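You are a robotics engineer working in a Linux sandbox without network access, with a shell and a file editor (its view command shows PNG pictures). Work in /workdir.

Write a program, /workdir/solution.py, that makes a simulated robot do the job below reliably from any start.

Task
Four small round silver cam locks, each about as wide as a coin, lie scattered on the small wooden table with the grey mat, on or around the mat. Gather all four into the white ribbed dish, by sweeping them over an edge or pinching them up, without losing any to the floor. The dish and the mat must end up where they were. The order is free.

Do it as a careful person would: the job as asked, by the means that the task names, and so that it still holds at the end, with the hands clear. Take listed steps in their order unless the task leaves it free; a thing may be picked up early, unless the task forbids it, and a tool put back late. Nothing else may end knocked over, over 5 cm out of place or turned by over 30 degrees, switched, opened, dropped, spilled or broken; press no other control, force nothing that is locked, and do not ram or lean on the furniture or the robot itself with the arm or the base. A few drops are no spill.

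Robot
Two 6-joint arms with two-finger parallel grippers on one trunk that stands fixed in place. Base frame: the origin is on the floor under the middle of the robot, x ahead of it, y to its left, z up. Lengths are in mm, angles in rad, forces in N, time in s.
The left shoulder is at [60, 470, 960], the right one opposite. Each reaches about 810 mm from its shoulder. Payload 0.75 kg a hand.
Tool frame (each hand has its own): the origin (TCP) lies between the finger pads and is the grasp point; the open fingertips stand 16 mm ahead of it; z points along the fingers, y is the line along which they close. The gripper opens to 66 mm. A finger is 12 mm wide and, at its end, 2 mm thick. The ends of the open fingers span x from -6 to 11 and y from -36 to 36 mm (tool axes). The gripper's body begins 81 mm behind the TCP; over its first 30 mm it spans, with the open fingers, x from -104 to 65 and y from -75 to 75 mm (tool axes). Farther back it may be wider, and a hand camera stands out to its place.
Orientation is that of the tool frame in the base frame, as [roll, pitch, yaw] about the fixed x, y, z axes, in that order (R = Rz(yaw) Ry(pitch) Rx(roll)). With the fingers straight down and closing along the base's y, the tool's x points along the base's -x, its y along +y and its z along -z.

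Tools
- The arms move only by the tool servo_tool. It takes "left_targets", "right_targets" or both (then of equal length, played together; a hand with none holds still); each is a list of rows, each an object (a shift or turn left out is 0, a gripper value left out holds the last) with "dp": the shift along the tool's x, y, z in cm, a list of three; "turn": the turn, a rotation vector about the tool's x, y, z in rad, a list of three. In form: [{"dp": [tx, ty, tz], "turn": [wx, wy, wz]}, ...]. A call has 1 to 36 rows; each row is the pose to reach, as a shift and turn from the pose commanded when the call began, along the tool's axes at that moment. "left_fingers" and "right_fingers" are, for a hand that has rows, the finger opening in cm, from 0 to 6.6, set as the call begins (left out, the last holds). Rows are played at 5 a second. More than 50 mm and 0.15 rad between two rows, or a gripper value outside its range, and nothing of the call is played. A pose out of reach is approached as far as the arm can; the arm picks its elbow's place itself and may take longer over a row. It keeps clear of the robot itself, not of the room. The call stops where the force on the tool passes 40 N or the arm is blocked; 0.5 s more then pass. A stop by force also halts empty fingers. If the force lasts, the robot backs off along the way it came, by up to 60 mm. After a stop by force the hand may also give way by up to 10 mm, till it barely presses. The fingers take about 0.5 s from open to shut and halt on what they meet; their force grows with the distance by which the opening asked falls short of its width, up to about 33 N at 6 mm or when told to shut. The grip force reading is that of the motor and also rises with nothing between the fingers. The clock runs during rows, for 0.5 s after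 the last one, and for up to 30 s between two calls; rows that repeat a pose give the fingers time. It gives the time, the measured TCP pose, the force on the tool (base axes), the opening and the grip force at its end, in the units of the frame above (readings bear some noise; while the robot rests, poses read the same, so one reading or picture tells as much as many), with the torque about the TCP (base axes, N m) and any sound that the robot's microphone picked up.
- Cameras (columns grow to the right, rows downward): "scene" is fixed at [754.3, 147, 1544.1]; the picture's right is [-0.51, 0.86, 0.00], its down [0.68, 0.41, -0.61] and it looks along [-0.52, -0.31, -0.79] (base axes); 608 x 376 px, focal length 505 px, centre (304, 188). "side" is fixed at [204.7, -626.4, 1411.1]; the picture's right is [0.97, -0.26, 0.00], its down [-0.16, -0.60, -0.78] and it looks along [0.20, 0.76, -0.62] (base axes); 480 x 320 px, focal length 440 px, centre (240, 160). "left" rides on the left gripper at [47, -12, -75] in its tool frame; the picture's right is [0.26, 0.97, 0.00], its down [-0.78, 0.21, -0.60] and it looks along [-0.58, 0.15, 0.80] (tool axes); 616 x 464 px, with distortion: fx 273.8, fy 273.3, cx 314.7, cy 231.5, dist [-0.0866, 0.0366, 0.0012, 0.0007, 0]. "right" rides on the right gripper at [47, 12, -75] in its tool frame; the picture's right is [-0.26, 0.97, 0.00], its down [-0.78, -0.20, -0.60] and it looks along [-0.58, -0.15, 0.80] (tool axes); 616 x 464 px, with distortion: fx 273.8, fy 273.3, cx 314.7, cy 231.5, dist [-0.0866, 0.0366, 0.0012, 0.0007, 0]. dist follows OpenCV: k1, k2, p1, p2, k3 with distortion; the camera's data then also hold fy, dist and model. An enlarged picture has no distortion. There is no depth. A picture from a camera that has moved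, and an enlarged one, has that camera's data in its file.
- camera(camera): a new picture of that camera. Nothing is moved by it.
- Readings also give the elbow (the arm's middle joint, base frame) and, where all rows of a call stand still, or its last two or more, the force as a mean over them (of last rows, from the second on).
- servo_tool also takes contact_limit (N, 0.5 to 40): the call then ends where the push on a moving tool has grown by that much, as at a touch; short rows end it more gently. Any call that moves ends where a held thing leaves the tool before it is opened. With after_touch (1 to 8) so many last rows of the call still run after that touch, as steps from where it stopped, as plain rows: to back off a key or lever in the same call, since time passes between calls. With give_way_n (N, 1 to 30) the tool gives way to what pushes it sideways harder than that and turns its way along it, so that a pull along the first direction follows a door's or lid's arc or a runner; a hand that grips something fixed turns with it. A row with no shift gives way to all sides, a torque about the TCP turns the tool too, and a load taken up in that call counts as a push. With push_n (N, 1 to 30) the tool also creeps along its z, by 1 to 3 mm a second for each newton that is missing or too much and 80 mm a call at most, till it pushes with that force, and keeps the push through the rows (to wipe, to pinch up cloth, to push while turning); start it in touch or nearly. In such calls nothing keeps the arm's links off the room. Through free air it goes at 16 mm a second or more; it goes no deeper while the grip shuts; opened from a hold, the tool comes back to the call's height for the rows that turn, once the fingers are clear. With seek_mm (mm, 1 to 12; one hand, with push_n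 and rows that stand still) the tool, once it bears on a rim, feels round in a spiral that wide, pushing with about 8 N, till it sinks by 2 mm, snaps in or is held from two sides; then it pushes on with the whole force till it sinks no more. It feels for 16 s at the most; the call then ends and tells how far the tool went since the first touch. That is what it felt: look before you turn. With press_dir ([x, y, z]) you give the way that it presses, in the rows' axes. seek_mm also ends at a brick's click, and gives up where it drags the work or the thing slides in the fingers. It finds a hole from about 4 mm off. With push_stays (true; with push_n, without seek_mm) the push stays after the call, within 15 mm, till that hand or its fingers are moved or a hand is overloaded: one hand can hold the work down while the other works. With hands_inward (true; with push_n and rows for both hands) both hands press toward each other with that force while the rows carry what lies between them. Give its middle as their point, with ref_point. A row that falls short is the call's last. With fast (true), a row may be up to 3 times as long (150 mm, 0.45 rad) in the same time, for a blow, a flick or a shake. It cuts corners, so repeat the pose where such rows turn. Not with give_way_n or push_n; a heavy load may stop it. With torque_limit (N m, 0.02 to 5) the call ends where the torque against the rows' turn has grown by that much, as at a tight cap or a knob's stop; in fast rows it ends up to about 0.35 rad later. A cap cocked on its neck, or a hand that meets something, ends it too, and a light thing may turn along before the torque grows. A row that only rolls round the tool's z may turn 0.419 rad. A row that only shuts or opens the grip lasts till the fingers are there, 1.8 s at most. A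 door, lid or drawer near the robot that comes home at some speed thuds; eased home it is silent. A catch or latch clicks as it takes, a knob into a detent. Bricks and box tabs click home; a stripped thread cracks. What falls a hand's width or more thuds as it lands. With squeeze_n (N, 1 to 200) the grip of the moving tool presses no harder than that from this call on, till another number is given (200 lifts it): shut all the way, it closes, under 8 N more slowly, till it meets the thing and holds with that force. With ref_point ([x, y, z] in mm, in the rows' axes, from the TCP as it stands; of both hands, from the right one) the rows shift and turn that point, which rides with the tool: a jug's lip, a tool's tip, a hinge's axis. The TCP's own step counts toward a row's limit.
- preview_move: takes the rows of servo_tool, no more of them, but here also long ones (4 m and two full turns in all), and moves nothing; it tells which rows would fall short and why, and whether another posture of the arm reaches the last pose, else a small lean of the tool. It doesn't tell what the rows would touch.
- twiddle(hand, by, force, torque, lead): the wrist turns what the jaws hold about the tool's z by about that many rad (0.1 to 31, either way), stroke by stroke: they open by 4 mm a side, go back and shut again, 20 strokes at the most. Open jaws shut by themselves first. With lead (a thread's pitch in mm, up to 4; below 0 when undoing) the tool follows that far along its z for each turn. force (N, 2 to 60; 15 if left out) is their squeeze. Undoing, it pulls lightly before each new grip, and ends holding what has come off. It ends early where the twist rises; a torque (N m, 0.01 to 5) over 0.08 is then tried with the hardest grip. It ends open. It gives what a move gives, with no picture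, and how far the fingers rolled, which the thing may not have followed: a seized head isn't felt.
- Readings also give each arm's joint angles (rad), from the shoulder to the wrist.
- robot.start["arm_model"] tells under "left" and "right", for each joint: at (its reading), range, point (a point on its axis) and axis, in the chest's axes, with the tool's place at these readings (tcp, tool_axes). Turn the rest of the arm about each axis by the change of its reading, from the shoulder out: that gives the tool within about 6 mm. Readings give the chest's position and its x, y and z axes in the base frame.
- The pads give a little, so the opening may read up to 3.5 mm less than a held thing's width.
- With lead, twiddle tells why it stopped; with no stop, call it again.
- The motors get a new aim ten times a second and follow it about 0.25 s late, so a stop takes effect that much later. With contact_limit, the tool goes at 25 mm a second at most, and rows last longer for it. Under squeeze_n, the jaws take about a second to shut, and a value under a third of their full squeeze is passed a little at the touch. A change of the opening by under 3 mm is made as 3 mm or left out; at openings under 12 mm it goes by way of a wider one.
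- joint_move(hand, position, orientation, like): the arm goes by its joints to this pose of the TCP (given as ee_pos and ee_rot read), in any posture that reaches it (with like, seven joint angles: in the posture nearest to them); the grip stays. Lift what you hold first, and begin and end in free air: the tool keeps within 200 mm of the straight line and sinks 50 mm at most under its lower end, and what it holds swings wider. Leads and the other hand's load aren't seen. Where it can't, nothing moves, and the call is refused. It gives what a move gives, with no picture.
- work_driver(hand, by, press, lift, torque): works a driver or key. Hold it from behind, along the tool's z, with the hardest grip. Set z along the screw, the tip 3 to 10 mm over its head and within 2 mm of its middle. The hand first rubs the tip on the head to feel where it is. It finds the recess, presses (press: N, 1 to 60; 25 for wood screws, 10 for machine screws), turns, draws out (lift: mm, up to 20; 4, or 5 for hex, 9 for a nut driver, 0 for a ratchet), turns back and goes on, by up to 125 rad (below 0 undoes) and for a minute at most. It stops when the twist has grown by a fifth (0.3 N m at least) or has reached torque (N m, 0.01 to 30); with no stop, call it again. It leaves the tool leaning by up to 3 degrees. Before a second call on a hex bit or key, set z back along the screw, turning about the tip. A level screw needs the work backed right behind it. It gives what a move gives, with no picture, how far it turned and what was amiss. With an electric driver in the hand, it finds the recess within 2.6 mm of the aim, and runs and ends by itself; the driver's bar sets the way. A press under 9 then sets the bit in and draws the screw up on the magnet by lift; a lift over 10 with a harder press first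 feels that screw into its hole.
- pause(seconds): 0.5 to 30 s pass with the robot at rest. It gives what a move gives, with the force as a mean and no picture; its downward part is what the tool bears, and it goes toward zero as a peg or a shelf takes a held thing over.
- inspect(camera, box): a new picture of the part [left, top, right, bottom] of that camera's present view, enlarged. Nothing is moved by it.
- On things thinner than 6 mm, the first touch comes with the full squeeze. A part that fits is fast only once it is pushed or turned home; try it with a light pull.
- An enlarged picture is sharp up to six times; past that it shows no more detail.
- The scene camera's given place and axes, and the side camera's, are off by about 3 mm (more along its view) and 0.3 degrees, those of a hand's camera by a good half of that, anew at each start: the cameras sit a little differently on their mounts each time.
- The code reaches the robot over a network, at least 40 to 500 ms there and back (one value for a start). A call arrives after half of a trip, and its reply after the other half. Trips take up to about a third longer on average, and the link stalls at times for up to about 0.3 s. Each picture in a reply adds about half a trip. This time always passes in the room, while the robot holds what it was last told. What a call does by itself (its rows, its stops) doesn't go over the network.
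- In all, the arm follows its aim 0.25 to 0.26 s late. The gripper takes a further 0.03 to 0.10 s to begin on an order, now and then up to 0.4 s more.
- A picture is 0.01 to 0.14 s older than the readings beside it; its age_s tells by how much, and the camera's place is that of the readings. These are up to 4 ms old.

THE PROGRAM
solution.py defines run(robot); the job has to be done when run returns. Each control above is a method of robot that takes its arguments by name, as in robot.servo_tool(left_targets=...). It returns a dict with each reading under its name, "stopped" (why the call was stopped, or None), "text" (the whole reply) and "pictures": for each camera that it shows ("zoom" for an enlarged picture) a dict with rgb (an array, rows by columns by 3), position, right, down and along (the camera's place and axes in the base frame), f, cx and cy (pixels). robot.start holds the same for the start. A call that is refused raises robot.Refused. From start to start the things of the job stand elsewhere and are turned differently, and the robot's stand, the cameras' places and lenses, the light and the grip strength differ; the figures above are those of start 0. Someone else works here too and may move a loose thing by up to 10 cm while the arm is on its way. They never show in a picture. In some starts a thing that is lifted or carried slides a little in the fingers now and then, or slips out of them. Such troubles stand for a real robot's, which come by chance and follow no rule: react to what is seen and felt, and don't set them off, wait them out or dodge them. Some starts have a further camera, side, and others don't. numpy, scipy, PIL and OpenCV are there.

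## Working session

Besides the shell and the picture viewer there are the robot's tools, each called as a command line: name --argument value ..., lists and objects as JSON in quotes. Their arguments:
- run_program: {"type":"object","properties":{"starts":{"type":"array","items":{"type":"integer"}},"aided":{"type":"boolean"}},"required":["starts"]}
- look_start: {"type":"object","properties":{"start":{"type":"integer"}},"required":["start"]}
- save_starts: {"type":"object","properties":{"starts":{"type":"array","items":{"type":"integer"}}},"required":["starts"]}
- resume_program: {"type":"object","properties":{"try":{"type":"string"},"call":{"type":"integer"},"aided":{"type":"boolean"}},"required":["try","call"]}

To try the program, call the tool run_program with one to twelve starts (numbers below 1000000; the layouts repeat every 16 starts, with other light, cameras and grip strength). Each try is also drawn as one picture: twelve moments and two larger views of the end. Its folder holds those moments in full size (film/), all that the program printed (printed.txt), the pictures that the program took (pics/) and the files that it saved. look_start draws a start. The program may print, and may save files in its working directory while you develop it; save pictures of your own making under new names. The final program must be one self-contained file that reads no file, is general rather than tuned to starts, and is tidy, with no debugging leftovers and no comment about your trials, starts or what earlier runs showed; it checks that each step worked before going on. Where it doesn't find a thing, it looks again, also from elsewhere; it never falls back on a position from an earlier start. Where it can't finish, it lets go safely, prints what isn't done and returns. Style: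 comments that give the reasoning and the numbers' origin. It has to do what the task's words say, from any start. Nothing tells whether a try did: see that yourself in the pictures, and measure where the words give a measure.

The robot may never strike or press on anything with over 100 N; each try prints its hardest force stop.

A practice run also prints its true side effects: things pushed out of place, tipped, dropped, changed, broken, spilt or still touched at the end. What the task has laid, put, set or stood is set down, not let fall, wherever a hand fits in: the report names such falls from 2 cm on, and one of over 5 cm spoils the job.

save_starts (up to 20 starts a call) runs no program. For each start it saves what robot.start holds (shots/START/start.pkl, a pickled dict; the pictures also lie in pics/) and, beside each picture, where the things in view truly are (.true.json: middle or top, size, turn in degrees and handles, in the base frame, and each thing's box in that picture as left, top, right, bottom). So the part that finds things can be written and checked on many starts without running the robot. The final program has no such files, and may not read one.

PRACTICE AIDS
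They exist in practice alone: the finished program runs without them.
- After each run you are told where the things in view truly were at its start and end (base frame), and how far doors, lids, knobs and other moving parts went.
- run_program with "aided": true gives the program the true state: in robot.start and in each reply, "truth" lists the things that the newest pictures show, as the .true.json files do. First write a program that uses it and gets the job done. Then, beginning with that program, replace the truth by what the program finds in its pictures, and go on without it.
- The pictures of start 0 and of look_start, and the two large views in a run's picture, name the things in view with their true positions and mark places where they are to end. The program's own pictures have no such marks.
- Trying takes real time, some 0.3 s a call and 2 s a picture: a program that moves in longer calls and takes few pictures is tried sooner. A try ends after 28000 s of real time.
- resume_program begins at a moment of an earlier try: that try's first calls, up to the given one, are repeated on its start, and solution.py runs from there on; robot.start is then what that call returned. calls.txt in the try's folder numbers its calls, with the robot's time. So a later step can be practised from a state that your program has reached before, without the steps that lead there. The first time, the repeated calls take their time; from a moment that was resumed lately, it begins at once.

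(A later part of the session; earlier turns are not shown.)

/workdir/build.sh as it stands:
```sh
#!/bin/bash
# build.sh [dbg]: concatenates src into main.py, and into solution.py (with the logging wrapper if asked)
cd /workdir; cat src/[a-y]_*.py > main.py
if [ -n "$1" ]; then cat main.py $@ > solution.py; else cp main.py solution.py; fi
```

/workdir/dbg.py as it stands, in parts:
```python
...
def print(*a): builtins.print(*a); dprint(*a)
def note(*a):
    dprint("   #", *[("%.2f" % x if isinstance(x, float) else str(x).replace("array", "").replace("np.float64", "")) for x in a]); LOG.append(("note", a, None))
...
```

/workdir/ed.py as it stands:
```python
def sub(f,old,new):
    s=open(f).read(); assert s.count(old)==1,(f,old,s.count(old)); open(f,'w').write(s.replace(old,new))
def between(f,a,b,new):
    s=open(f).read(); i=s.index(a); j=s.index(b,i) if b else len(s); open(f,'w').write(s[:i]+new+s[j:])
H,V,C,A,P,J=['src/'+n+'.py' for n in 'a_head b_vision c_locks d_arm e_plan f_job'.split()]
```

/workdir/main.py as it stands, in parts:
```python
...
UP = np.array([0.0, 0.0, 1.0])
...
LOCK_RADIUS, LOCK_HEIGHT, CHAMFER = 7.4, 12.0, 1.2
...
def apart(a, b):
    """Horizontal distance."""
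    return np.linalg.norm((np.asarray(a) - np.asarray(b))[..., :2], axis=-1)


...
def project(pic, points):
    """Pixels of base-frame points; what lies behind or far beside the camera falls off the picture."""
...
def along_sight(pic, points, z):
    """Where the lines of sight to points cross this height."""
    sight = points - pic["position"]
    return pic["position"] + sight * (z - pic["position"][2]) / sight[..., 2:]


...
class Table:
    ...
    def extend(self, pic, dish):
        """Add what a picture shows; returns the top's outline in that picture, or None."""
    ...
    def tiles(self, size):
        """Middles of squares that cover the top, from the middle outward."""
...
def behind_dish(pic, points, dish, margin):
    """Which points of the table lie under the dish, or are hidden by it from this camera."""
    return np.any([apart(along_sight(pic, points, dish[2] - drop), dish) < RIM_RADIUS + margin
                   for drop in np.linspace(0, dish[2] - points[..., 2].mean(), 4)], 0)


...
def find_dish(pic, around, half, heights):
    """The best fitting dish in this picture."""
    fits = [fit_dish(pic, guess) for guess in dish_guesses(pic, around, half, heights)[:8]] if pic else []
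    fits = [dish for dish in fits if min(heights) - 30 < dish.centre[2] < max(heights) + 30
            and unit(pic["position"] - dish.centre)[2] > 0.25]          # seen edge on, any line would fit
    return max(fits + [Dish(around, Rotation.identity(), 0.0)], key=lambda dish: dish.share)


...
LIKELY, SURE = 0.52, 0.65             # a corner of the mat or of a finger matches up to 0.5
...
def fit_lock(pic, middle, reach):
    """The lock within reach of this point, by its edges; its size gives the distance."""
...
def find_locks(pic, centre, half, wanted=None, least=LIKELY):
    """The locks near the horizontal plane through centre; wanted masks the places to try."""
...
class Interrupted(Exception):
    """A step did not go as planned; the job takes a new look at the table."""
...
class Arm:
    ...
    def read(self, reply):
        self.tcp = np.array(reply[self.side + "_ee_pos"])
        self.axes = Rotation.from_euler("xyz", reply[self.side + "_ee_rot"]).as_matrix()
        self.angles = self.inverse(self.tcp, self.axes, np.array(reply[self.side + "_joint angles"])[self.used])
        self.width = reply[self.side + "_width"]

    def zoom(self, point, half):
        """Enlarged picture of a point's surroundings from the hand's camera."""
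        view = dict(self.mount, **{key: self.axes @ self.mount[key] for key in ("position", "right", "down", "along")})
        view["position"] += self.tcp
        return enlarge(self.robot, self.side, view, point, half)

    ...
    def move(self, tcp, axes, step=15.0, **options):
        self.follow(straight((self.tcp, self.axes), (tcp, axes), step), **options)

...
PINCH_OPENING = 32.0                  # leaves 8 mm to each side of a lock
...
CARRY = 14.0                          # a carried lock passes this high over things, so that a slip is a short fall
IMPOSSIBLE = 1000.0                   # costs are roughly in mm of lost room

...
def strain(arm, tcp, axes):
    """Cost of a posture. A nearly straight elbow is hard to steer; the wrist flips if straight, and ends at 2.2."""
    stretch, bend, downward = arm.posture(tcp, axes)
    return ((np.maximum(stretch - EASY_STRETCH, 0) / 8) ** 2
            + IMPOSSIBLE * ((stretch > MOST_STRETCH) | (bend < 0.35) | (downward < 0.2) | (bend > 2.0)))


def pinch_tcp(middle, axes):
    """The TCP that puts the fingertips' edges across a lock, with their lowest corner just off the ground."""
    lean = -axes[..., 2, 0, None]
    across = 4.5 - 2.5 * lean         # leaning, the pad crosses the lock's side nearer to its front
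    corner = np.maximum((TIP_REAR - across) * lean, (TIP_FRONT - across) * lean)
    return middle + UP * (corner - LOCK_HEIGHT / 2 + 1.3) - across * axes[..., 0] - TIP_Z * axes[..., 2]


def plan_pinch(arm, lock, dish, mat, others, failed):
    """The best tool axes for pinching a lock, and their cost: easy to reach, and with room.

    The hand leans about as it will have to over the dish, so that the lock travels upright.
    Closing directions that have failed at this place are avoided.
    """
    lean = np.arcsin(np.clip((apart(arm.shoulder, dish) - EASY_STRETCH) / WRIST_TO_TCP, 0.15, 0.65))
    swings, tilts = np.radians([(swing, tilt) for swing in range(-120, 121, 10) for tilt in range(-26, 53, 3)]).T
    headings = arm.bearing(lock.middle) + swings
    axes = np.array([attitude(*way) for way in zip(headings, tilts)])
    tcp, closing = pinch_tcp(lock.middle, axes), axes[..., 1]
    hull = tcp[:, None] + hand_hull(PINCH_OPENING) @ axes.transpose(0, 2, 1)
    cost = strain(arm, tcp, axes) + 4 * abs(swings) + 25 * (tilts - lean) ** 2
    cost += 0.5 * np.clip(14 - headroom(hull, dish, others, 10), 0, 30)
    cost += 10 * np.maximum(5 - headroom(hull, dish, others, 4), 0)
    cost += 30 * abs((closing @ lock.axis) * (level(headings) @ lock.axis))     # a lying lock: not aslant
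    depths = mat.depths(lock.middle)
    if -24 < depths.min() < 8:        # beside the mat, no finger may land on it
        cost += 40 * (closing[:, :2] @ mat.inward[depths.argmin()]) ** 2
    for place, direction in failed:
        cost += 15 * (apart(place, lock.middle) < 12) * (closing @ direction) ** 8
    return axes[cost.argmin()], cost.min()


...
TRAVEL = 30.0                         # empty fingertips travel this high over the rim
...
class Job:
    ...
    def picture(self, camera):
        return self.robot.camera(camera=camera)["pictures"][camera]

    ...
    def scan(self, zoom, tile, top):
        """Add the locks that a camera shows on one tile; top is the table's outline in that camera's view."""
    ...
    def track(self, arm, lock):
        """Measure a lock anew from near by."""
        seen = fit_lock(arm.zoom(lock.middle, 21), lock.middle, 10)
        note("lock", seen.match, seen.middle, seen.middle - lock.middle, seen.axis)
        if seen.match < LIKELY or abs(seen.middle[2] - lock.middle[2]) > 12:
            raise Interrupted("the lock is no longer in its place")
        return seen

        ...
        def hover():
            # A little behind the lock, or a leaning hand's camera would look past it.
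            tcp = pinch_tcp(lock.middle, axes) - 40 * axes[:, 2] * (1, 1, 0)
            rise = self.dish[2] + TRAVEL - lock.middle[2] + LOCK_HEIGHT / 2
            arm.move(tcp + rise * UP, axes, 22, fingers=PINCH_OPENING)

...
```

```bash
cd /workdir; cat src/f_job.py; cat dbg.py exp_slip.py rs.py
```

```text
# --------------------------------------------------------------------------------------------- job

MOST_ROUNDS = 16                      # four locks, and room for some that are moved or slip
TRAVEL = 30.0                         # empty fingertips travel this high over the rim
DISH_REACH = 745.0                    # from a shoulder; farther out, not even a leaning hand gets into the dish
TILE = 180.0                          # a part of the table that one enlarged picture shows well enough


class Job:
    def __init__(self, robot):
        self.robot = robot
        self.arms = [Arm(robot, side) for side in ("left", "right")]
        self.fixed = [name for name in ("scene", "side") if name in robot.start["pictures"]]
        self.dish = self.table = None
        self.locks = []               # seen on the table
        self.inside = []              # seen in the dish, from its middle
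        self.released = []            # where locks were let go, from the dish's middle
        self.failed = []              # (place, closing direction) of pinches that came to nothing

    # Looking

    def picture(self, camera):
        return self.robot.camera(camera=camera)["pictures"][camera]

    @contextmanager
    def hand_over(self, point, distance):
        """Hold the nearer hand's camera over a point for a while."""
        arm = min(self.arms, key=lambda arm: apart(arm.shoulder, point))
        arm.move(*plan_look(arm, point, distance), 25, tune=False, fingers=66)
        yield arm
        arm.park()

    def locate_dish(self, pic):
        """Update the dish's place from a picture; False if that doesn't show it."""
        if self.dish is None:       # anywhere that the arms could work, at any table's height
            dish = find_dish(pic, np.array([500.0, 0, 0]), 400, np.arange(660, 1000, 30))
        else:
            dish = find_dish(pic, self.dish, 140, [self.dish[2]])
        note("dish", dish.share, dish.centre)
        if dish.share > 0.55:
            self.dish = dish.centre if self.dish is None else at_height(dish.centre, self.dish[2])
        return dish.share > 0.55

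    def search_dish(self):
        """Look for the dish with the hands' cameras, from high above the space that the arms reach."""
        for y in (-100, 100, -300, 300):
            with self.hand_over(np.array([520.0, y, 800]), 340) as arm:
                pic = self.picture(arm.side)
            if self.locate_dish(pic):
                return True
        return False

    def count_inside(self, zoom):
        """Add the locks that a camera shows in the dish."""
        pic = zoom(self.dish - 15 * UP, 62)
        dish = find_dish(pic, self.dish, 30, [self.dish[2]])
        if dish.share > 0.4:
            floor = dish.centre - dish.lean.apply((DISH_DEPTH - LOCK_HEIGHT / 2) * UP)
            locks = find_locks(pic, floor, DISH_INSIDE, lambda places: apart(places, floor) < DISH_INSIDE - 3)
            seen = [dish.lean.inv().apply(along_sight(pic, lock.middle, floor[2]) - dish.centre) for lock in locks]
            self.inside += [place for place in seen if all(apart(place, other) > 10 for other in self.inside)]
            note("inside", dish.share, [(place.round(), round(lock.match, 2)) for place, lock in zip(seen, locks)])

    def look_into_dish(self):
        with self.hand_over(self.dish - 15 * UP, 200) as arm:
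            self.count_inside(arm.zoom)

    def scan(self, zoom, tile, top):
        """Add the locks that a camera shows on one tile; top is the table's outline in that camera's view."""
        def wanted(places):
            free = [apart(places, lock.middle) > 22 for lock in self.locks]
            free.append(~behind_dish(pic, places, self.dish, 3))
            return np.all(free, 0) & (top.within(along_sight(pic, places, tile[2])) > 8)

        centre = tile + (MAT_THICKNESS + LOCK_HEIGHT / 2) * UP
        pic = zoom(centre, 0.73 * TILE) if top and top.within(tile) > -0.7 * TILE else None
        for lock in find_locks(pic, centre, TILE / 2 + 8, wanted, 0.42):
            ground = self.table.ground(along_sight(pic, lock.middle, centre[2]))
            middle = along_sight(pic, lock.middle, ground + LOCK_HEIGHT / 2)
            if lock.match < SURE:
                lock = fit_lock(zoom(middle, 20), middle, 6)
            if lock.match > LIKELY and top.within(along_sight(pic, middle, tile[2])) > 8:   # not a bolt in the floor
                self.locks.append(lock._replace(middle=middle))

    def survey(self):
        """Find the dish, the locks in it and those on the table; False if there is no dish."""
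        views = [self.picture(name) for name in self.fixed]
        zooms = [partial(enlarge, self.robot, name, view) for name, view in zip(self.fixed, views)]
        if not (any(map(self.locate_dish, views)) or self.search_dish()):
            return False
        self.table = self.table or Table(self.dish)
        tops = [self.table.extend(view, self.dish) for view in views]
        self.locks, self.inside = [], []
        self.count_inside(zooms[0])
        if len(self.inside) < len(self.released):       # the wall hides a strip of the floor
            self.look_into_dish()
        for zoom, top in zip(zooms, tops):
            for tile in self.table.tiles(TILE):
                found = sum(lock.match > SURE for lock in self.locks)
                if found + len(self.inside) < LOCKS or (not found and zoom is zooms[0]):    # the table must show clear
                    self.scan(zoom, tile, top)
        self.locks.sort(key=lambda lock: -lock.match)   # a doubtful one counts only for one that is missing
        self.locks = [lock for rank, lock in enumerate(self.locks, len(self.inside)) if lock.match > SURE or rank < LOCKS]
        note("locks", [(lock.middle.round(), round(lock.match, 2)) for lock in self.locks])
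        return True

    def search_table(self):
        """Go over the table with the hands' cameras, for a lock that the fixed cameras don't show."""
        if len(self.released) <= len(self.inside) < LOCKS:
            self.look_into_dish()
        done = []
        while len(self.inside) < LOCKS and not self.choose():
            tiles = [tile for tile in self.table.tiles(TILE) if all(apart(tile, other) > TILE / 3 for other in done)]
            if not tiles:
                return None
            done.append(tiles[0])
            with self.hand_over(tiles[0], 330) as arm:
                self.scan(arm.zoom, tiles[0], self.table.extend(self.picture(arm.side), self.dish))
            note("searched", tiles[0], [(lock.middle.round(), round(lock.match, 2)) for lock in self.locks])
        return self.choose()

    def track(self, arm, lock):
        """Measure a lock anew from near by."""
        seen = fit_lock(arm.zoom(lock.middle, 21), lock.middle, 10)
        note("lock", seen.match, seen.middle, seen.middle - lock.middle, seen.axis)
        if seen.match < LIKELY or abs(seen.middle[2] - lock.middle[2]) > 12:
            raise Interrupted("the lock is no longer in its place")
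        return seen

    # Handling

    def choose(self):
        """The easiest pinch of all, as (arm, lock, tool axes), or None."""
        best, least = None, IMPOSSIBLE / 4
        for lock in self.locks:
            tries = sum(apart(place, lock.middle) < 12 for place, _ in self.failed)
            others = [other.middle for other in self.locks if other is not lock]
            for arm in self.arms if tries < (4 if lock.match > SURE else 2) else []:
                axes, cost = plan_pinch(arm, lock, self.dish, self.table.mat, others, self.failed)
                # Far from its shoulder a hand can't go deep into the dish, or can only pass the lock on.
                distance = apart(arm.shoulder, self.dish)
                cost += 90 if distance > DISH_REACH else 0.35 * max(distance - 620, 0)
                cost += 200 * max(SURE - lock.match, 0)
                if cost < least:
                    best, least = (arm, lock, axes), cost
        return best

    def approach(self, arm, lock, axes):
        """Hover over a lock and plan the pinch by the hand's own picture; returns the lock and the axes."""
        def hover():
            # A little behind the lock, or a leaning hand's camera would look past it.
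            tcp = pinch_tcp(lock.middle, axes) - 40 * axes[:, 2] * (1, 1, 0)
            rise = self.dish[2] + TRAVEL - lock.middle[2] + LOCK_HEIGHT / 2
            arm.move(tcp + rise * UP, axes, 22, fingers=PINCH_OPENING)

        hover()
        seen = [other for other in find_locks(arm.zoom(lock.middle, 45), lock.middle, 35)
                if abs(other.middle[2] - lock.middle[2]) < 22 and apart(other.middle, self.dish) > RIM_RADIUS]
        if not seen:
            raise Interrupted("the lock is not where it was seen")
        seen.sort(key=lambda other: apart(other.middle, lock.middle))
        note("lock", seen[0].match, seen[0].middle, seen[0].middle - lock.middle, seen[0].axis)
        # A shift of up to 18 mm is the hand's own error; the plan is made in the fixed cameras' terms.
        error = (seen[0].middle - lock.middle) * (1, 1, 0)
        error *= 18 / max(np.linalg.norm(error), 18)
        mended = [other._replace(middle=other.middle - error) for other in seen]
        self.locks = mended[1:] + [other for other in self.locks if apart(other.middle, lock.middle) > 25]
        others, lock = [other.middle for other in self.locks], seen[0]
        axes, cost = plan_pinch(arm, mended[0], self.dish, self.table.mat, others, self.failed)
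        if cost > IMPOSSIBLE / 4:
            raise Interrupted("there is no room to pinch the lock")
        if np.linalg.norm(turn_between(arm.axes, axes)) > 0.12:
            hover()
        return lock, axes

    def pinch(self, arm, lock, axes):
        """Take a lock between the fingertips; returns how it sits there."""
        arm.move(pinch_tcp(lock.middle, axes) + 26 * UP, axes, 10)
        lock = self.track(arm, lock)
        for _ in range(3):
            arm.settle(pinch_tcp(lock.middle, axes) + 13 * UP, axes)
            arm.lower(pinch_tcp(lock.middle, axes), axes)
            lock = self.track(arm, lock)
            miss = (arm.tcp - pinch_tcp(lock.middle, axes)) @ np.array([np.cross(axes[:, 1], UP), axes[:, 1], UP]).T
            note("miss", miss)
            if abs(miss[0]) < 2.5 and abs(miss[1]) < 5 and miss[2] < 3:       # a pad is 10 mm wide
                break
        held = Held((lock.middle - arm.tcp) @ arm.axes * (1, 0, 1), lock.axis @ arm.axes, UP @ arm.axes)
        arm.grip(0, squeeze_n=20)
        if not EMPTY < arm.width < OVERFULL:
            raise Interrupted("the fingers didn't close on one lock")
        return held

    def carry(self, arm, held, tcp, axes):
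        """Take the held lock to just over the things at this pose."""
        locks = [lock.middle for lock in self.locks]
        arm.follow(plan_carry(laden_hull(held), (arm.tcp, arm.axes), (tcp, axes), self.dish, locks))
        if arm.width < EMPTY:
            raise Interrupted("the lock has slipped out")

    def deliver(self, arm, held):
        """Take the held lock over the rim and down into the dish."""
        inside = self.inside + (self.released if len(self.inside) < len(self.released) else [])
        inside = [self.dish + place for place in inside]
        tcp, axes = plan_release(arm, held, *dish_spots(self.dish, inside), self.dish, inside)
        self.carry(arm, held, tcp, axes)
        dish = find_dish(arm.zoom(self.dish - 15 * UP, 65), self.dish, 20, [self.dish[2]])
        centre = arm.tcp + dish.lean.inv().apply(dish.centre - arm.tcp)
        note("rim", dish.share, centre, np.degrees(dish.lean.as_rotvec()), np.degrees(np.arcsin(-axes[2, 0])))
        if dish.share < 0.35 or np.linalg.norm(centre - self.dish) > 25:
            any(self.locate_dish(self.picture(name)) for name in [arm.side] + self.fixed)
            raise Interrupted("the dish is not where it was seen")
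        tcp = tcp + centre - self.dish
        arm.settle(at_height(tcp, max(tcp[2] + 12, arm.tcp[2] - CARRY + 4)), axes)
        if arm.tcp[2] > tcp[2] + 17:
            arm.settle(tcp + 12 * UP, axes)
        arm.lower(tcp, axes)
        note("release", arm.tcp + arm.axes @ held.middle - centre, (arm.tcp + laden_hull(held) @ arm.axes.T)[:, 2].min() - centre[2] + DISH_DEPTH)
        self.released.append(at_height(arm.tcp + arm.axes @ held.middle - centre, LOCK_HEIGHT / 2 - DISH_DEPTH))

    def set_aside(self, arm, held):
        """Take the held lock down to a free place on the table where either hand can get it."""
        locks = [lock.middle for lock in self.locks]
        spots = table_spots(self.table, self.dish, locks, [each.shoulder for each in self.arms])
        tcp, axes = plan_release(arm, held, *spots, self.dish, locks)
        note("aside", tcp, np.degrees(np.arcsin(-axes[2, 0])))
        self.carry(arm, held, tcp, axes)
        arm.move(tcp - 5 * UP, axes, 4, tune=False)     # that height is known to about 5 mm

    def rise(self, arm):
        """Straight up until the fingertips are well over the rim; the way up is always free."""
        if self.dish is not None and arm.tcp[2] < self.dish[2] + TRAVEL:
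            arm.insist(at_height(arm.tcp, self.dish[2] + TRAVEL + TIP_Z + 5), arm.axes, 8)

    def gather(self, arm, lock, axes):
        """One lock from the table into the dish. The fingers are empty afterwards."""
        note("chosen", arm.side, lock.middle, np.degrees(np.arcsin(-axes[2, 0])))
        try:
            held = self.pinch(arm, *self.approach(arm, lock, axes))
        except Interrupted:
            self.failed.append((lock.middle, arm.axes[:, 1]))
            arm.grip(PINCH_OPENING)
            raise
        for bring in [self.deliver] * 3 * bool(apart(arm.shoulder, self.dish) <= DISH_REACH) + [self.set_aside] * 3:
            try:
                bring(arm, held)
                break
            except Interrupted as why:
                print(why)
            if not arm.holds():
                return
        arm.grip(max(RELEASE_OPENING, arm.width + 6))

    def withdraw(self):
        for arm in self.arms:
            self.rise(arm)
            arm.park()

    def work(self):
        """Each round takes a new look, so that locks which were moved or have slipped are found again."""
        for rounds_left in range(MOST_ROUNDS, -1, -1):
            try:
                self.withdraw()
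                choice = self.survey() and (self.choose() or self.search_table())
                if not (choice and rounds_left):
                    break
                self.gather(*choice)
            except (Interrupted, self.robot.Refused) as why:
                print(why)
        with suppress(Interrupted):
            self.withdraw()
        if self.dish is None:
            print("Not done: the dish was not found.")
        elif len(self.inside) < LOCKS:
            print(f"Not done: {len(self.inside)} of {LOCKS} cam locks show in the dish, {len(self.locks)} on the table.")
        else:
            print("All four cam locks are in the dish.")


def run(robot):
    Job(robot).work()


# ---- practice wrapper
import pickle
np.set_printoptions(suppress=True, linewidth=200, precision=1)
LOG = []
import builtins
DBG = open("dbg.txt", "w")
def dprint(*a): builtins.print(*a, file=DBG, flush=True)
def print(*a): builtins.print(*a); dprint(*a)
def note(*a):
    dprint("   #", *[("%.2f" % x if isinstance(x, float) else str(x).replace("array", "").replace("np.float64", "")) for x in a]); LOG.append(("note", a, None))
class Spy:
    def __init__(s, robot):
        s.robot, s.start, s.Refused = robot, robot.start, robot.Refused; LOG.append(("start", None, robot.start)); s.n = 0
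    def __getattr__(s, name):
        def call(**k):
            r = getattr(s.robot, name)(**k); s.n += 1
            LOG.append((name, {a: b for a, b in k.items() if "targets" not in a}, r))
            if "truth" in r and name == "inspect" and k["camera"] in ("left", "right"):
                t = sorted({(*o["centre"], o["tilt"]) for o in r["truth"] if o["name"] == "cam lock"})
                if t != getattr(Spy, "last", None): dprint("      truth", t); Spy.last = t
            odd = [l for l in r["text"].split("\n") if not l.startswith(("left_", "right_", "clock", "chest", "stops so far", "left joints", "right joints"))]
            if name in ("servo_tool", "joint_move") and (odd or r.get("stopped")): dprint("TEXT", odd, r.get("stopped"))
            return r
        return call
_follow = Arm.follow
ARMS = {}
def follow(self, poses, *a, **k):
    tcp, axes = poses[-1]; ARMS[self.side] = self
    try:
        _follow(self, poses, *a, **k)
    finally:
        r = [e[2] for e in LOG if e[2] and 'left_force' in e[2]][-1]; d = level(self.bearing(self.tcp)); B = np.array([d, np.cross(UP, d), UP])
        dprint("[%d] t%.1f %s to" % (self.robot.n, r["clock"], self.side[0]), np.round(tcp), "miss rtz", B @ (self.tcp - tcp), "rot %.1f" % np.degrees(np.linalg.norm(turn_between(axes, self.axes))),
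              "q4 %.2f" % self.angles[2], "F", np.round(B @ r[self.side + "_force"]), "w", self.width, "lead", np.round((self.command - self.angles) * 1e3).astype(int))
Arm.follow = follow
_run = run
def run(robot):
    try:
        _run(Spy(robot))
    finally:
        for a in ARMS.values(): dprint("LEADS", a.side, np.round(a.lead * 1e3).astype(int).tolist())
        pickle.dump(LOG, open("log.pkl", "wb"))

# ---- practice experiment: no side camera, and the first carries are let go on the way
DROPS = 3
_carry = Job.carry
def carry(self, arm, held, tcp, axes):
    global DROPS
    if DROPS and apart(tcp, self.dish) < 45:
        DROPS -= 1
        poses = plan_carry(laden_hull(held), (arm.tcp, arm.axes), (tcp, axes), self.dish, [l.middle for l in self.locks])
        rng = np.random.default_rng(int(abs(arm.tcp[0]) * 1000))
        far = [k for k, p in enumerate(poses) if apart(p[0], self.dish) > 42]
        k = int(rng.uniform(0.45, 1) * len(far)) + 1
        arm.follow(poses[:k]); dprint("   # DROP at", np.round(arm.tcp - self.dish)); print("drop")
        arm.grip(22); arm.grip(0)
    _carry(self, arm, held, tcp, axes)
Job.carry = carry
_init = Job.__init__
def init(self, robot):
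    _init(self, robot); self.fixed = ["scene"]
Job.__init__ = init
# run summary: rs.py dirs
import sys,re
for d in sys.argv[1:]:
    print('==',d); truth=''
    for l in open(d+'/dbg.txt').read().split('\n'):
        if l.startswith('      truth'): truth=l[12:]; continue
        if l.startswith('[') or l.startswith('LEADS') or not l or l=='drop': continue
        if l.startswith('   # '):
            w=l.split()
            if w[1]=='chosen': print('   ',re.sub(r'\.\d+','',' '.join(w[2:])),end=''); shown=False
            elif w[1]=='miss': print(' m',re.sub(r' +',' ',l[10:].strip()),end='')
            elif w[1]=='rim': print(' rim',w[2],'tilt',w[-1][:-3],end='')
            elif w[1]=='release': print(' drop',w[-1])
            elif w[1] in('DROP','aside'): print(' ',l[5:],end='')
            elif w[1]=='searched': print('    S',re.sub(r'[ ()]+',' ',l[14:]))
            elif w[1]=='lock':
                if float(w[2])<0.7: print(' weak',w[2],end='')
                if not shown and abs(float(re.findall(r'-?[\d.]+',l)[-1]))<.8: print(' LYING',end=''); shown=True
            continue
        print('  !',l[:150])
```

```bash
cd /workdir; ls runs | tail -20; python3 rs.py runs/013_start212 runs/013_start213 runs/013_start214; grep -n -B12 -A6 "stopped" runs/013_start212/dbg.txt | cut -c1-220 | head -80
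```

```text
011_start7
011_start9
012_start200
012_start201
012_start202
012_start203
012_start204
012_start205
012_start206
012_start207
012_start208
012_start209
012_start210
012_start211
013_start212
013_start213
013_start214
013_start215
013_start216
013_start218
== runs/013_start212
    right [427 -11 787] 10 weak 0.08 LYING  ! the lock is no longer in its place
    right [420 -81 787] 10 m [ 0.5 0.9 -0.6]  DROP at [-16.  45.  37.]  ! the lock has slipped out
    right [467 -70 787] 10 m [-0.1 0.8 -1.2]  DROP at [-4. 71. 34.]  ! the lock has slipped out
    right [557 -70 787] 22 m [-2.1 2.2 -2.8]  DROP at [38. 54. 34.]  ! the lock has slipped out
    right [517 -11 787] 25 m [-2.3 -0.1 -3.2] rim 0.62 tilt 15 drop -0.69
    right [ 477 -128 779] -5 m [-0.3 2.9 -0.1]  ! TEXT ['heard: thud, thud, thud, thud'] None
 rim 0.65 tilt -5 drop -0.24
    right [ 513 -133. 779] -5 weak 0.69  ! TEXT ['stopped in row 4 (right hand): the force on the tool passed its limit at 40 N (the readings are from after the stop); the commanded pose is now
  ! the right arm stopped: stopped in row 4 (right hand): the force on the tool passed its limit at 40 N (the readings are from after the stop); the comma
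    right [ 513 -133. 779] -5 weak 0.38  ! the lock is no longer in its place
    right [ 513 -133. 779] -2 weak 0.65 weak 0.40  ! the lock is no longer in its place
    right [ 513 -133 779] -2 weak 0.63 weak 0.37 LYING  ! the lock is no longer in its place
    S [ 415.4 -102.9 773.3] [ [ 513., -133., 779.] , 0.67 , [ 496., -151., 779.] , 0.55 ]
    S [ 564.4 -106.9 773.3] [ [ 513., -133., 779.] , 0.67 , [ 496., -151., 779.] , 0.55 ]
    S [ 413.4 -287.6 773.3] [ [ 513., -133., 779.] , 0.67 , [ 496., -151., 779.] , 0.55 ]
    S [413.4 77.7 773.3] [ [ 513., -133., 779.] , 0.67 , [ 496., -151., 779.] , 0.55 ]
    S [ 593.4 -286.3 773.3] [ [ 513., -133., 779.] , 0.67 , [ 496., -151., 779.] , 0.55 ]
    S [597.4 84.4 773.3] [ [ 513., -133., 779.] , 0.67 , [ 496., -151., 779.] , 0.55 , [491., 166., 779.] , 0.65 ]
    left [491. 166 779] 25 weak 0.68 LYING weak 0.45  ! the lock is no longer in its place
    S [ 507.4 -168.9 773.3] [ [ 514., -133., 779.] , 0.67 ]
    S [507.4 -28.9 773.3] [ [ 514., -133., 779.] , 0.67 ]
    S [ 379.4 -168.9 773.3] [ [ 514., -133., 779.] , 0.67 ]
    S [379.4 -28.9 773.3] [ [ 514., -133., 779.] , 0.67 ]
    S [ 635.4 -168.9 773.3] [ [ 514., -133., 779.] , 0.67 ]
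    S [635.4 -28.9 773.3] [ [ 514., -133., 779.] , 0.67 ]
    S [ 507.4 -308.9 773.3] [ [ 514., -133., 779.] , 0.67 ]
    S [507.4 111.1 773.3] [ [ 514., -133., 779.] , 0.67 ]
    S [ 379.4 -308.9 773.3] [ [ 514., -133., 779.] , 0.67 ]
    S [379.4 111.1 773.3] [ [ 514., -133., 779.] , 0.67 ]
    S [ 635.4 -308.9 773.3] [ [ 514., -133., 779.] , 0.67 ]
    S [634.7 111.1 773.3] [ [ 514., -133., 779.] , 0.67 ]
  ! Not done: 2 of 4 cam locks show in the dish, 1 on the table.
== runs/013_start213
    left [636. 101 793] 40 weak 0.11 LYING  ! the lock is no longer in its place
    left [654 189 793] 37 m [-0.7 -0.3 -1.9]  DROP at [39. 99. -8.]  ! the lock has slipped out
    left [545 101 793] 34 m [ 0.2 -0.1 0.9]  DROP at [-9. 91. 15.]  ! the lock has slipped out
    left [596. 161 793] 34 m [ 0. -2. -1.]  DROP at [12. 50. 36.]  ! the lock has slipped out
    left [506 161 793] 28 m [1. 0.5 0. ] rim 0.73 tilt 45 drop 13.12
    left [559 50 785] 40 m [ 1.3 -0.1 -1.2] rim 0.36 tilt 50 drop 20.85
    S [508.9 36.5 779.6] [ [604., 20., 786.] , 0.85 ]
    S [687.9 68.5 779.6] [ [604., 20., 786.] , 0.85 , [603., 35., 786.] , 0.84 , [582., 155., 794.] , 0.65 ]
    left [582. 155 793] 34  ! the lock is not where it was seen
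    S [505.9 68.5 779.6] [ [604., 20., 786.] , 0.81 ]
    S [686.9 78.5 779.6] [ [604., 20., 786.] , 0.81 , [603., 35., 786.] , 0.79 , [581., 163., 794.] , 0.71 ]
    left [580 162 793] 40  ! the lock is not where it was seen
    S [502.9 78.5 779.6] [ [604., 20., 786.] , 0.81 ]
    S [686.9 78.5 779.6] [ [604., 20., 786.] , 0.81 , [603., 35., 786.] , 0.8 , [579., 160., 794.] , 0.62 ]
    S [ 502.9 -104.2 779.6] [ [604., 20., 786.] , 0.81 , [603., 35., 786.] , 0.8 , [579., 160., 794.] , 0.62 ]
    S [ 685.9 -110.9 779.6] [ [604., 20., 786.] , 0.81 , [603., 35., 786.] , 0.8 , [579., 160., 794.] , 0.62 ]
    S [499.9 2.5 779.6] [ [604., 20., 786.] , 0.81 , [603., 35., 786.] , 0.8 , [579., 160., 794.] , 0.62 ]
    S [685.9 2.5 779.6] [ [604., 20., 786.] , 0.81 , [603., 35., 786.] , 0.8 , [579., 160., 794.] , 0.62 ]
    S [499.9 142.5 779.6] [ [604., 20., 786.] , 0.81 , [603., 35., 786.] , 0.8 , [579., 160., 794.] , 0.62 ]
    S [685.9 142.5 779.6] [ [604., 20., 786.] , 0.81 , [603., 35., 786.] , 0.8 , [579., 160., 794.] , 0.62 ]
    S [499.9 286. 779.6] [ [604., 20., 786.] , 0.81 , [603., 35., 786.] , 0.8 , [579., 160., 794.] , 0.62 ]
    S [685.9 286. 779.6] [ [604., 20., 786.] , 0.81 , [603., 35., 786.] , 0.8 , [579., 160., 794.] , 0.62 ]
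  ! Not done: 3 of 4 cam locks show in the dish, 3 on the table.
== runs/013_start214
    right [481 -16 785] 19 weak 0.08 LYING  ! the lock is no longer in its place
    S [ 571.7 -125.8 771.8] [ [ 522., -199., 786.] , 0.71 ]
    right [ 522 -198 785] 25  ! the lock is not where it was seen
    S [ 601.7 -141.8 771.8] [ [590., -43., 786.] , 0.82 ]
    right [590 -43 785] 31 m [ 2.2 -1.7 1.4]  DROP at [40. 73. 10.]  ! the lock has slipped out
    right [441 44. 785] 25 m [ 6.8 -4.2 0.9] m [-1.5 1.7 0.9]  DROP at [-21.  87.  14.]  ! the lock has slipped out
    right [482 -40 785] 16 weak 0.64 LYING weak 0.66 m [ 0. -4.7 -0. ]  DROP at [-1. 65. 34.]  ! the lock has slipped out
    right [490 46 785] 34 m [-1.1 -4.3 0.4] rim 0.62 tilt 20 drop 0.72
    right [532 44. 785] 40 m [ 3.9 -3.2 1.3] m [0.2 1.3 0.9] rim 0.66 tilt 20 drop 1.58
    right [539 -73 785] 13 weak 0.37 LYING  ! the lock is no longer in its place
    right [539 -73 785] 13 weak 0.25 LYING  ! the lock is no longer in its place
    right [539 -73 785] 13 weak 0.23 LYING  ! the lock is no longer in its place
    left [539 -73 785] 52 weak 0.67 m [ 0. -0.4 1.3]  aside [505.8   2.7 800.4] 50.00    right [508 -8 785] 25 m [ 0.6 -3.9 2.8] rim 0.65 tilt 25 drop 6.49
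    S [ 634.7 -136.3 771.8] [ [ 540., -166., 778.] , 0.79 , [ 538., -177., 778.] , 0.67 ]
    right [ 538 -177 777] 25  ! the lock is not where it was seen
    S [ 546.7 -136.3 771.8] [ [ 531., -170., 778.] , 0.88 , [ 546., -166., 778.] , 0.77 , [ 530., -189., 778.] , 0.61 , [ 539., -138., 778.] , 0.82 ]
    right [ 530 -188 777] 43  ! the lock is not where it was seen
    left [493 -78 785] 52 LYING weak 0.64 m [ 1.3 -1.1 2.5]  aside [507.1   2.3 803. ] 50.00    right [511 -9 785] 25 LYING m [-2.5 -1.9 0.5] rim 0.57 tilt 0 drop 1.38
  ! All four cam locks are in the dish.
119-[136] t302.4 r to [ 493. -202.  819.] miss rtz [-0.5 -0.3  1.6] rot 0.3 q4 1.21 F [ 6. -1.  7.] w 13.5 lead [ 3 -2 -3 -6 -2  4]
120-[137] t304.8 r to [ 493. -202.  807.] miss rtz [-0.  -0.4 -0.3] rot 0.3 q4 1.21 F [0. 1. 7.] w 13.5 lead [ 4 -6  0 -8 -5  5]
121-   # release [  0.1 -12.3 -28.7] -0.24
122-[139] t310.7 r to [ 493. -202.  868.] miss rtz [-1.8  1.5 -0.7] rot 0.2 q4 1.17 F [ -3.  -0. -10.] w 19.5 lead [  1 -43 -22   0  10  -7]
123-[140] t315.0 r to [ 250. -235. 1050.] miss rtz [-2.4 -0.4  8. ] rot 1.6 q4 1.91 F [14. -2.  5.] w 19.5 lead [  6 -22  -2   0   4   6]
124-   # dish 0.94 [ 488.1 -191.4  817.9]
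125-   # inside 0.96 [(([  2., -12., -30.]), (0.98)), (([ 17.,   4., -30.]), (0.77))]
126-   # locks [(([ 513., -133.,  779.]), (0.67)), (([ 516., -150.,  779.]), (0.56))]
127-   # chosen right [ 513.3 -133.   779.3] -5.00
128-[151] t332.5 r to [ 516. -124.  865.] miss rtz [-2.1 -0.2 -3.2] rot 0.5 q4 0.60 F [-37.  -1.  -3.] w 31.5 lead [ -4   0 -29   0  11  -5]
129-      truth [(31.0, -762.0, 8.0, 90), (491.0, -202.0, 794.0, 0), (506.0, -186.0, 794.0, 0), (515.0, -132.0, 786.0, 180)]
130-   # lock 0.69 [ 512.9 -135.7  787.9] [-0.4 -2.7  8.7] [0. 0. 1.]
131:TEXT ['stopped in row 4 (right hand): the force on the tool passed its limit at 40 N (the readings are from after the stop); the commanded pose is now the measured one'] stopped in row 4 (right hand): the force on th
132-[153] t336.1 r to [ 515. -130.  865.] miss rtz [1.5 2.9 0.7] rot 7.5 q4 0.62 F [-36.  -1.  -3.] w 31.5 lead [0 0 0 0 0 0]
133:the right arm stopped: stopped in row 4 (right hand): the force on the tool passed its limit at 40 N (the readings are from after the stop); the commanded pose is now the measured one
134-[155] t342.7 r to [ 250. -235. 1050.] miss rtz [-3.5  1.7 10.5] rot 2.6 q4 1.92 F [13. -1.  4.] w 31.5 lead [-7 -7 -8  4 17  0]
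135-   # dish 0.95 [ 488.1 -191.3  817.8]
136-   # inside 0.96 [(([  2., -12., -30.]), (0.98)), (([ 17.,   4., -30.]), (0.78))]
137-   # locks [(([ 513., -133.,  779.]), (0.68)), (([ 515., -150.,  779.]), (0.54))]
138-   # chosen right [ 513.3 -133.   779.3] -5.00
139-[166] t361.4 r to [ 516. -124.  865.] miss rtz [ 0.8 -0.4 -1.3] rot 0.2 q4 0.57 F [-36.  -2.  -4.] w 31.5 lead [ -2 -10 -10  -3   3  -1]
```

```bash
cd /workdir; cp -r src src_bak_013; cat > e1.py <<'EOF'
from ed import *
sub(V,'''    return pic["position"] + sight * (z - pic["position"][2]) / sight[..., 2:]
''','''    return pic["position"] + sight * (z - pic["position"][..., 2:]) / sight[..., 2:]


def shifted(pic, shift):
    """The same picture, with all that it shows moved by this much."""
    return pic and dict(pic, position=pic["position"] + shift)
''')
sub(P,'''def plan_pinch(''','''def hover_tcp(middle, axes, dish):
    """The TCP for a first look from over the rim's height; a leaning hand stays back, or it would look past."""
    rise = dish[2] + TRAVEL - middle[2] + LOCK_HEIGHT / 2
    return pinch_tcp(middle, axes) - 40 * axes[..., 2] * (1, 1, 0) + rise * UP


def plan_pinch(''')
sub(P,'''    cost = strain(arm, tcp, axes) + 4 * abs(swings) + 25 * (tilts - lean) ** 2
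''','''    cost = np.maximum(strain(arm, tcp, axes), strain(arm, hover_tcp(lock.middle, axes, dish), axes))
    cost += 4 * abs(swings) + 25 * (tilts - lean) ** 2
    cost += 20 * behind_dish({"position": tcp + axes @ arm.mount["position"]}, lock.middle, dish, 7)
''')
sub(P,'''"""The best tool axes for pinching a lock, and their cost: easy to reach, and with room.''','''"""The best tool axes for pinching a lock, and their cost: easy to reach, with a view and with room.''')
sub(P,'''IMPOSSIBLE = 1000.0 ''','''TRAVEL = 30.0                         # empty fingertips travel this high over the rim
IMPOSSIBLE = 1000.0 ''')
sub(J,'''TRAVEL = 30.0                         # empty fingertips travel this high over the rim
''','')
between(J,'''        def hover():''','''        seen = [other for other in find_locks(arm.zoom(lock.middle, 45)''','''        arm.move(hover_tcp(lock.middle, axes, self.dish), axes, 22, fingers=PINCH_OPENING)
''')
sub(J,'''        self.locks = mended[1:] + [other for other in self.locks if apart(other.middle, lock.middle) > 25]
''','''        self.locks = mended[1:] + [other for other in self.locks
                                   if other is not lock and apart(other.middle, mended[0].middle) > 10]
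''')
sub(J,'''            hover()
        return lock, axes''','''            arm.move(hover_tcp(lock.middle, axes, self.dish), axes, 22)
        return lock, axes''')
between(J,'''    def track(''','''    # Handling''','''    def track(self, arm, lock):
        """Measure a lock anew from near by. While the dish hides it, the last measure stands."""
        pic = arm.zoom(lock.middle, 21)
        seen = fit_lock(pic, lock.middle, 10)
        note("lock", seen.match, seen.middle, seen.middle - lock.middle, seen.axis)
        if seen.match > LIKELY and abs(seen.middle[2] - lock.middle[2]) < 12:
            return seen
        if pic and behind_dish(pic, lock.middle, self.dish, 10):
            return lock
        raise Interrupted("the lock is no longer in its place")

''')
sub(J,'''                self.scan(arm.zoom, tiles[0], self.table.extend(self.picture(arm.side), self.dish))
''','''                self.scan_by_hand(arm, tiles[0])
''')
sub(J,'''    def survey(self):''','''    def scan_by_hand(self, arm, tile):
        """The same with a hand's camera. From so high its error is up to 30 mm; the dish tells how much."""
        view = self.picture(arm.side)
        dish = find_dish(view, self.dish, 45, [self.dish[2]])
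        error = (dish.centre - self.dish) * (dish.share > 0.4)
        note("hand error", dish.share, error)
        top = self.table.extend(shifted(view, -error), self.dish)
        self.scan(lambda point, half: shifted(arm.zoom(point + error, half), -error), tile, top)

    def survey(self):''')
EOF
python3 e1.py; cat > t31.py <<'EOF'
# hand search pictures: does the dish show in the wide picture, and how far off?
import pickle,sys,numpy as np
exec(open('main.py').read())
np.set_printoptions(suppress=True,precision=1,linewidth=200)
for d in sys.argv[1:]:
    L=pickle.load(open(d+'/log.pkl','rb')); dish=None
    for name,k,r in L:
        if name=='note' and k[0]=='dish' and k[1]>.55 and dish is None: dish=k[2]
        if name=='camera' and k['camera'] in('left','right'):
            pic=r['pictures'][k['camera']]
            f=find_dish(pic,dish,45,[dish[2]])
            print(d[-3:],k['camera'],np.round(pic['position']-dish),'px',project(pic,dish).round(),'share %.2f'%f.share,f.centre-dish,np.degrees(f.lean.as_rotvec()))
EOF
./build.sh dbg.py; python3 t31.py runs/013_start21{2,3,4}
```

```text
212 right [-47.  63. 288.] px [434.  21.] share 0.46 [-9.7 -5.8  3.7] [-3.1 -1.3  0. ]
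212 right [ 56.  23. 284.] px [412. 174.] share 0.72 [-7.  -4.2  8.1] [-1.3  3.   0. ]
212 right [ -58. -128.  290.] px [214.  68.] share 0.93 [-9.2 -0.6  5.1] [0.8 1.5 0. ]
212 left [-49. 291. 285.] px [579.   9.] share 0.50 [-4.  -0.9 -9.2] [ 1.8 -0.5  0. ]
212 right [ 100. -136.  288.] px [291. 229.] share 0.96 [-7.5  0.8 14.3] [1.8 2.  0. ]
212 left [ 60. 352. 272.] px [485. 218.] share 0.58 [ -7.8  10.7 -10.7] [ 2.7 -1.5  0. ]
212 right [ 37.  -9. 288.] px [352. 123.] share 1.00 [-8.5 -2.9  9.3] [-2.1  1.2  0. ]
212 right [  7.  99. 284.] px [495. 129.] share 0.57 [-6.1 -8.   3.1] [-0.8  4.2  0. ]
212 right [-84.  -4. 290.] px [355. -28.] share 0.31 [-10.6  -6.3 -13.5] [-0.1 -0.8  0. ]
212 right [-81. 138. 289.] px [553.  -2.] share 0.47 [ -6.6 -11.1  -0.3] [-1.2  2.9  0. ]
212 right [103. -42. 280.] px [374. 237.] share 0.85 [-5.6 -2.6 12.6] [-1.   2.3  0. ]
212 right [ 75.  61. 264.] px [496. 250.] share 0.00 [0. 0. 0.] [0. 0. 0.]
212 right [  31. -152.  290.] px [243. 174.] share 0.84 [-8.3  1.6 12.2] [1.5 1.5 0. ]
212 left [ 27. 337. 281.] px [546. 152.] share 0.85 [-6.3  7.3 -9.5] [ 2.5 -0.9  0. ]
212 right [ -92. -151.  291.] px [181.  44.] share 0.86 [-9.1 -0.4  3.7] [0.9 2.  0. ]
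212 left [-83. 324. 282.] px [672. -78.] share 0.00 [-6.  8.  0.] [0. 0. 0.]
212 right [ 122. -162.  287.] px [296. 264.] share 0.97 [-7.   1.6 16.7] [1.4 2.  0. ]
212 left [ 92. 373. 270.] px [486. 255.] share 0.20 [-4.7 34.7  5.6] [2.7 0.9 0. ]
213 left [-73. 119. 279.] px [371.  37.] share 0.57 [-3.2 10.5 -1.5] [1.  1.3 0. ]
213 left [ 27. 191. 255.] px [374. 224.] share 0.82 [-1.9 13.8 -3.3] [-0.1  1.4  0. ]
213 left [-67. 140. 282.] px [405.  39.] share 0.57 [-5.  10.1 -0.4] [1.1 1.7 0. ]
213 left [ 22. 200. 254.] px [381. 223.] share 0.70 [-1.9 13.8 -3.3] [-0.   1.5  0. ]
213 left [-70. 148. 282.] px [412.  37.] share 0.56 [-5.   9.9 -1.5] [1.  1.1 0. ]
213 left [ 22. 199. 254.] px [379. 222.] share 0.72 [-1.5 13.3 -3.8] [-0.1  1.5  0. ]
213 right [ -59. -121.  284.] px [231.  40.] share 0.79 [-6.5 -1.1 -7.5] [-1.5  1.1  0. ]
213 right [  31. -178.  263.] px [261. 223.] share 0.92 [-6.7 -3.4 -6.9] [-1.8  1.6  0. ]
213 left [-92.  96. 277.] px [330.  19.] share 0.47 [-1.  10.3 -3.6] [ 1.  -0.1  0. ]
213 left [ 18. 139. 247.] px [332. 213.] share 0.84 [ 1.2 15.2 -2.9] [0.  1.8 0. ]
213 left [-51. 191. 284.] px [476.  61.] share 0.76 [-8.   8.  -0.8] [0.1 2.1 0. ]
213 left [ 42. 238. 267.] px [408. 237.] share 0.48 [-4.6 13.  -0.2] [-1.3  0.5  0. ]
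213 left [-57. 337. 286.] px [551. 158.] share 0.72 [-12.3   4.3   0.6] [-0.8  2.2  0. ]
213 left [ 60. 358. 276.] px [452. 286.] share 0.00 [0. 0. 0.] [0. 0. 0.]
214 right [ 48. -49. 281.] px [340. 173.] share 0.86 [ 23.8 -20.3   1.9] [-2.5 -2.1  0. ]
214 right [ 76. -63. 280.] px [336. 203.] share 0.65 [ 24.1 -23.6   0.8] [0.4 1.6 0. ]
214 right [ 79. -74. 275.] px [344. 232.] share 0.62 [ 22.9 -23.8   0.6] [1.3 2.1 0. ]
214 right [ 37. -50. 284.] px [329. 152.] share 0.99 [ 24.4 -19.9   2.1] [-2.8 -2.7  0. ]
```

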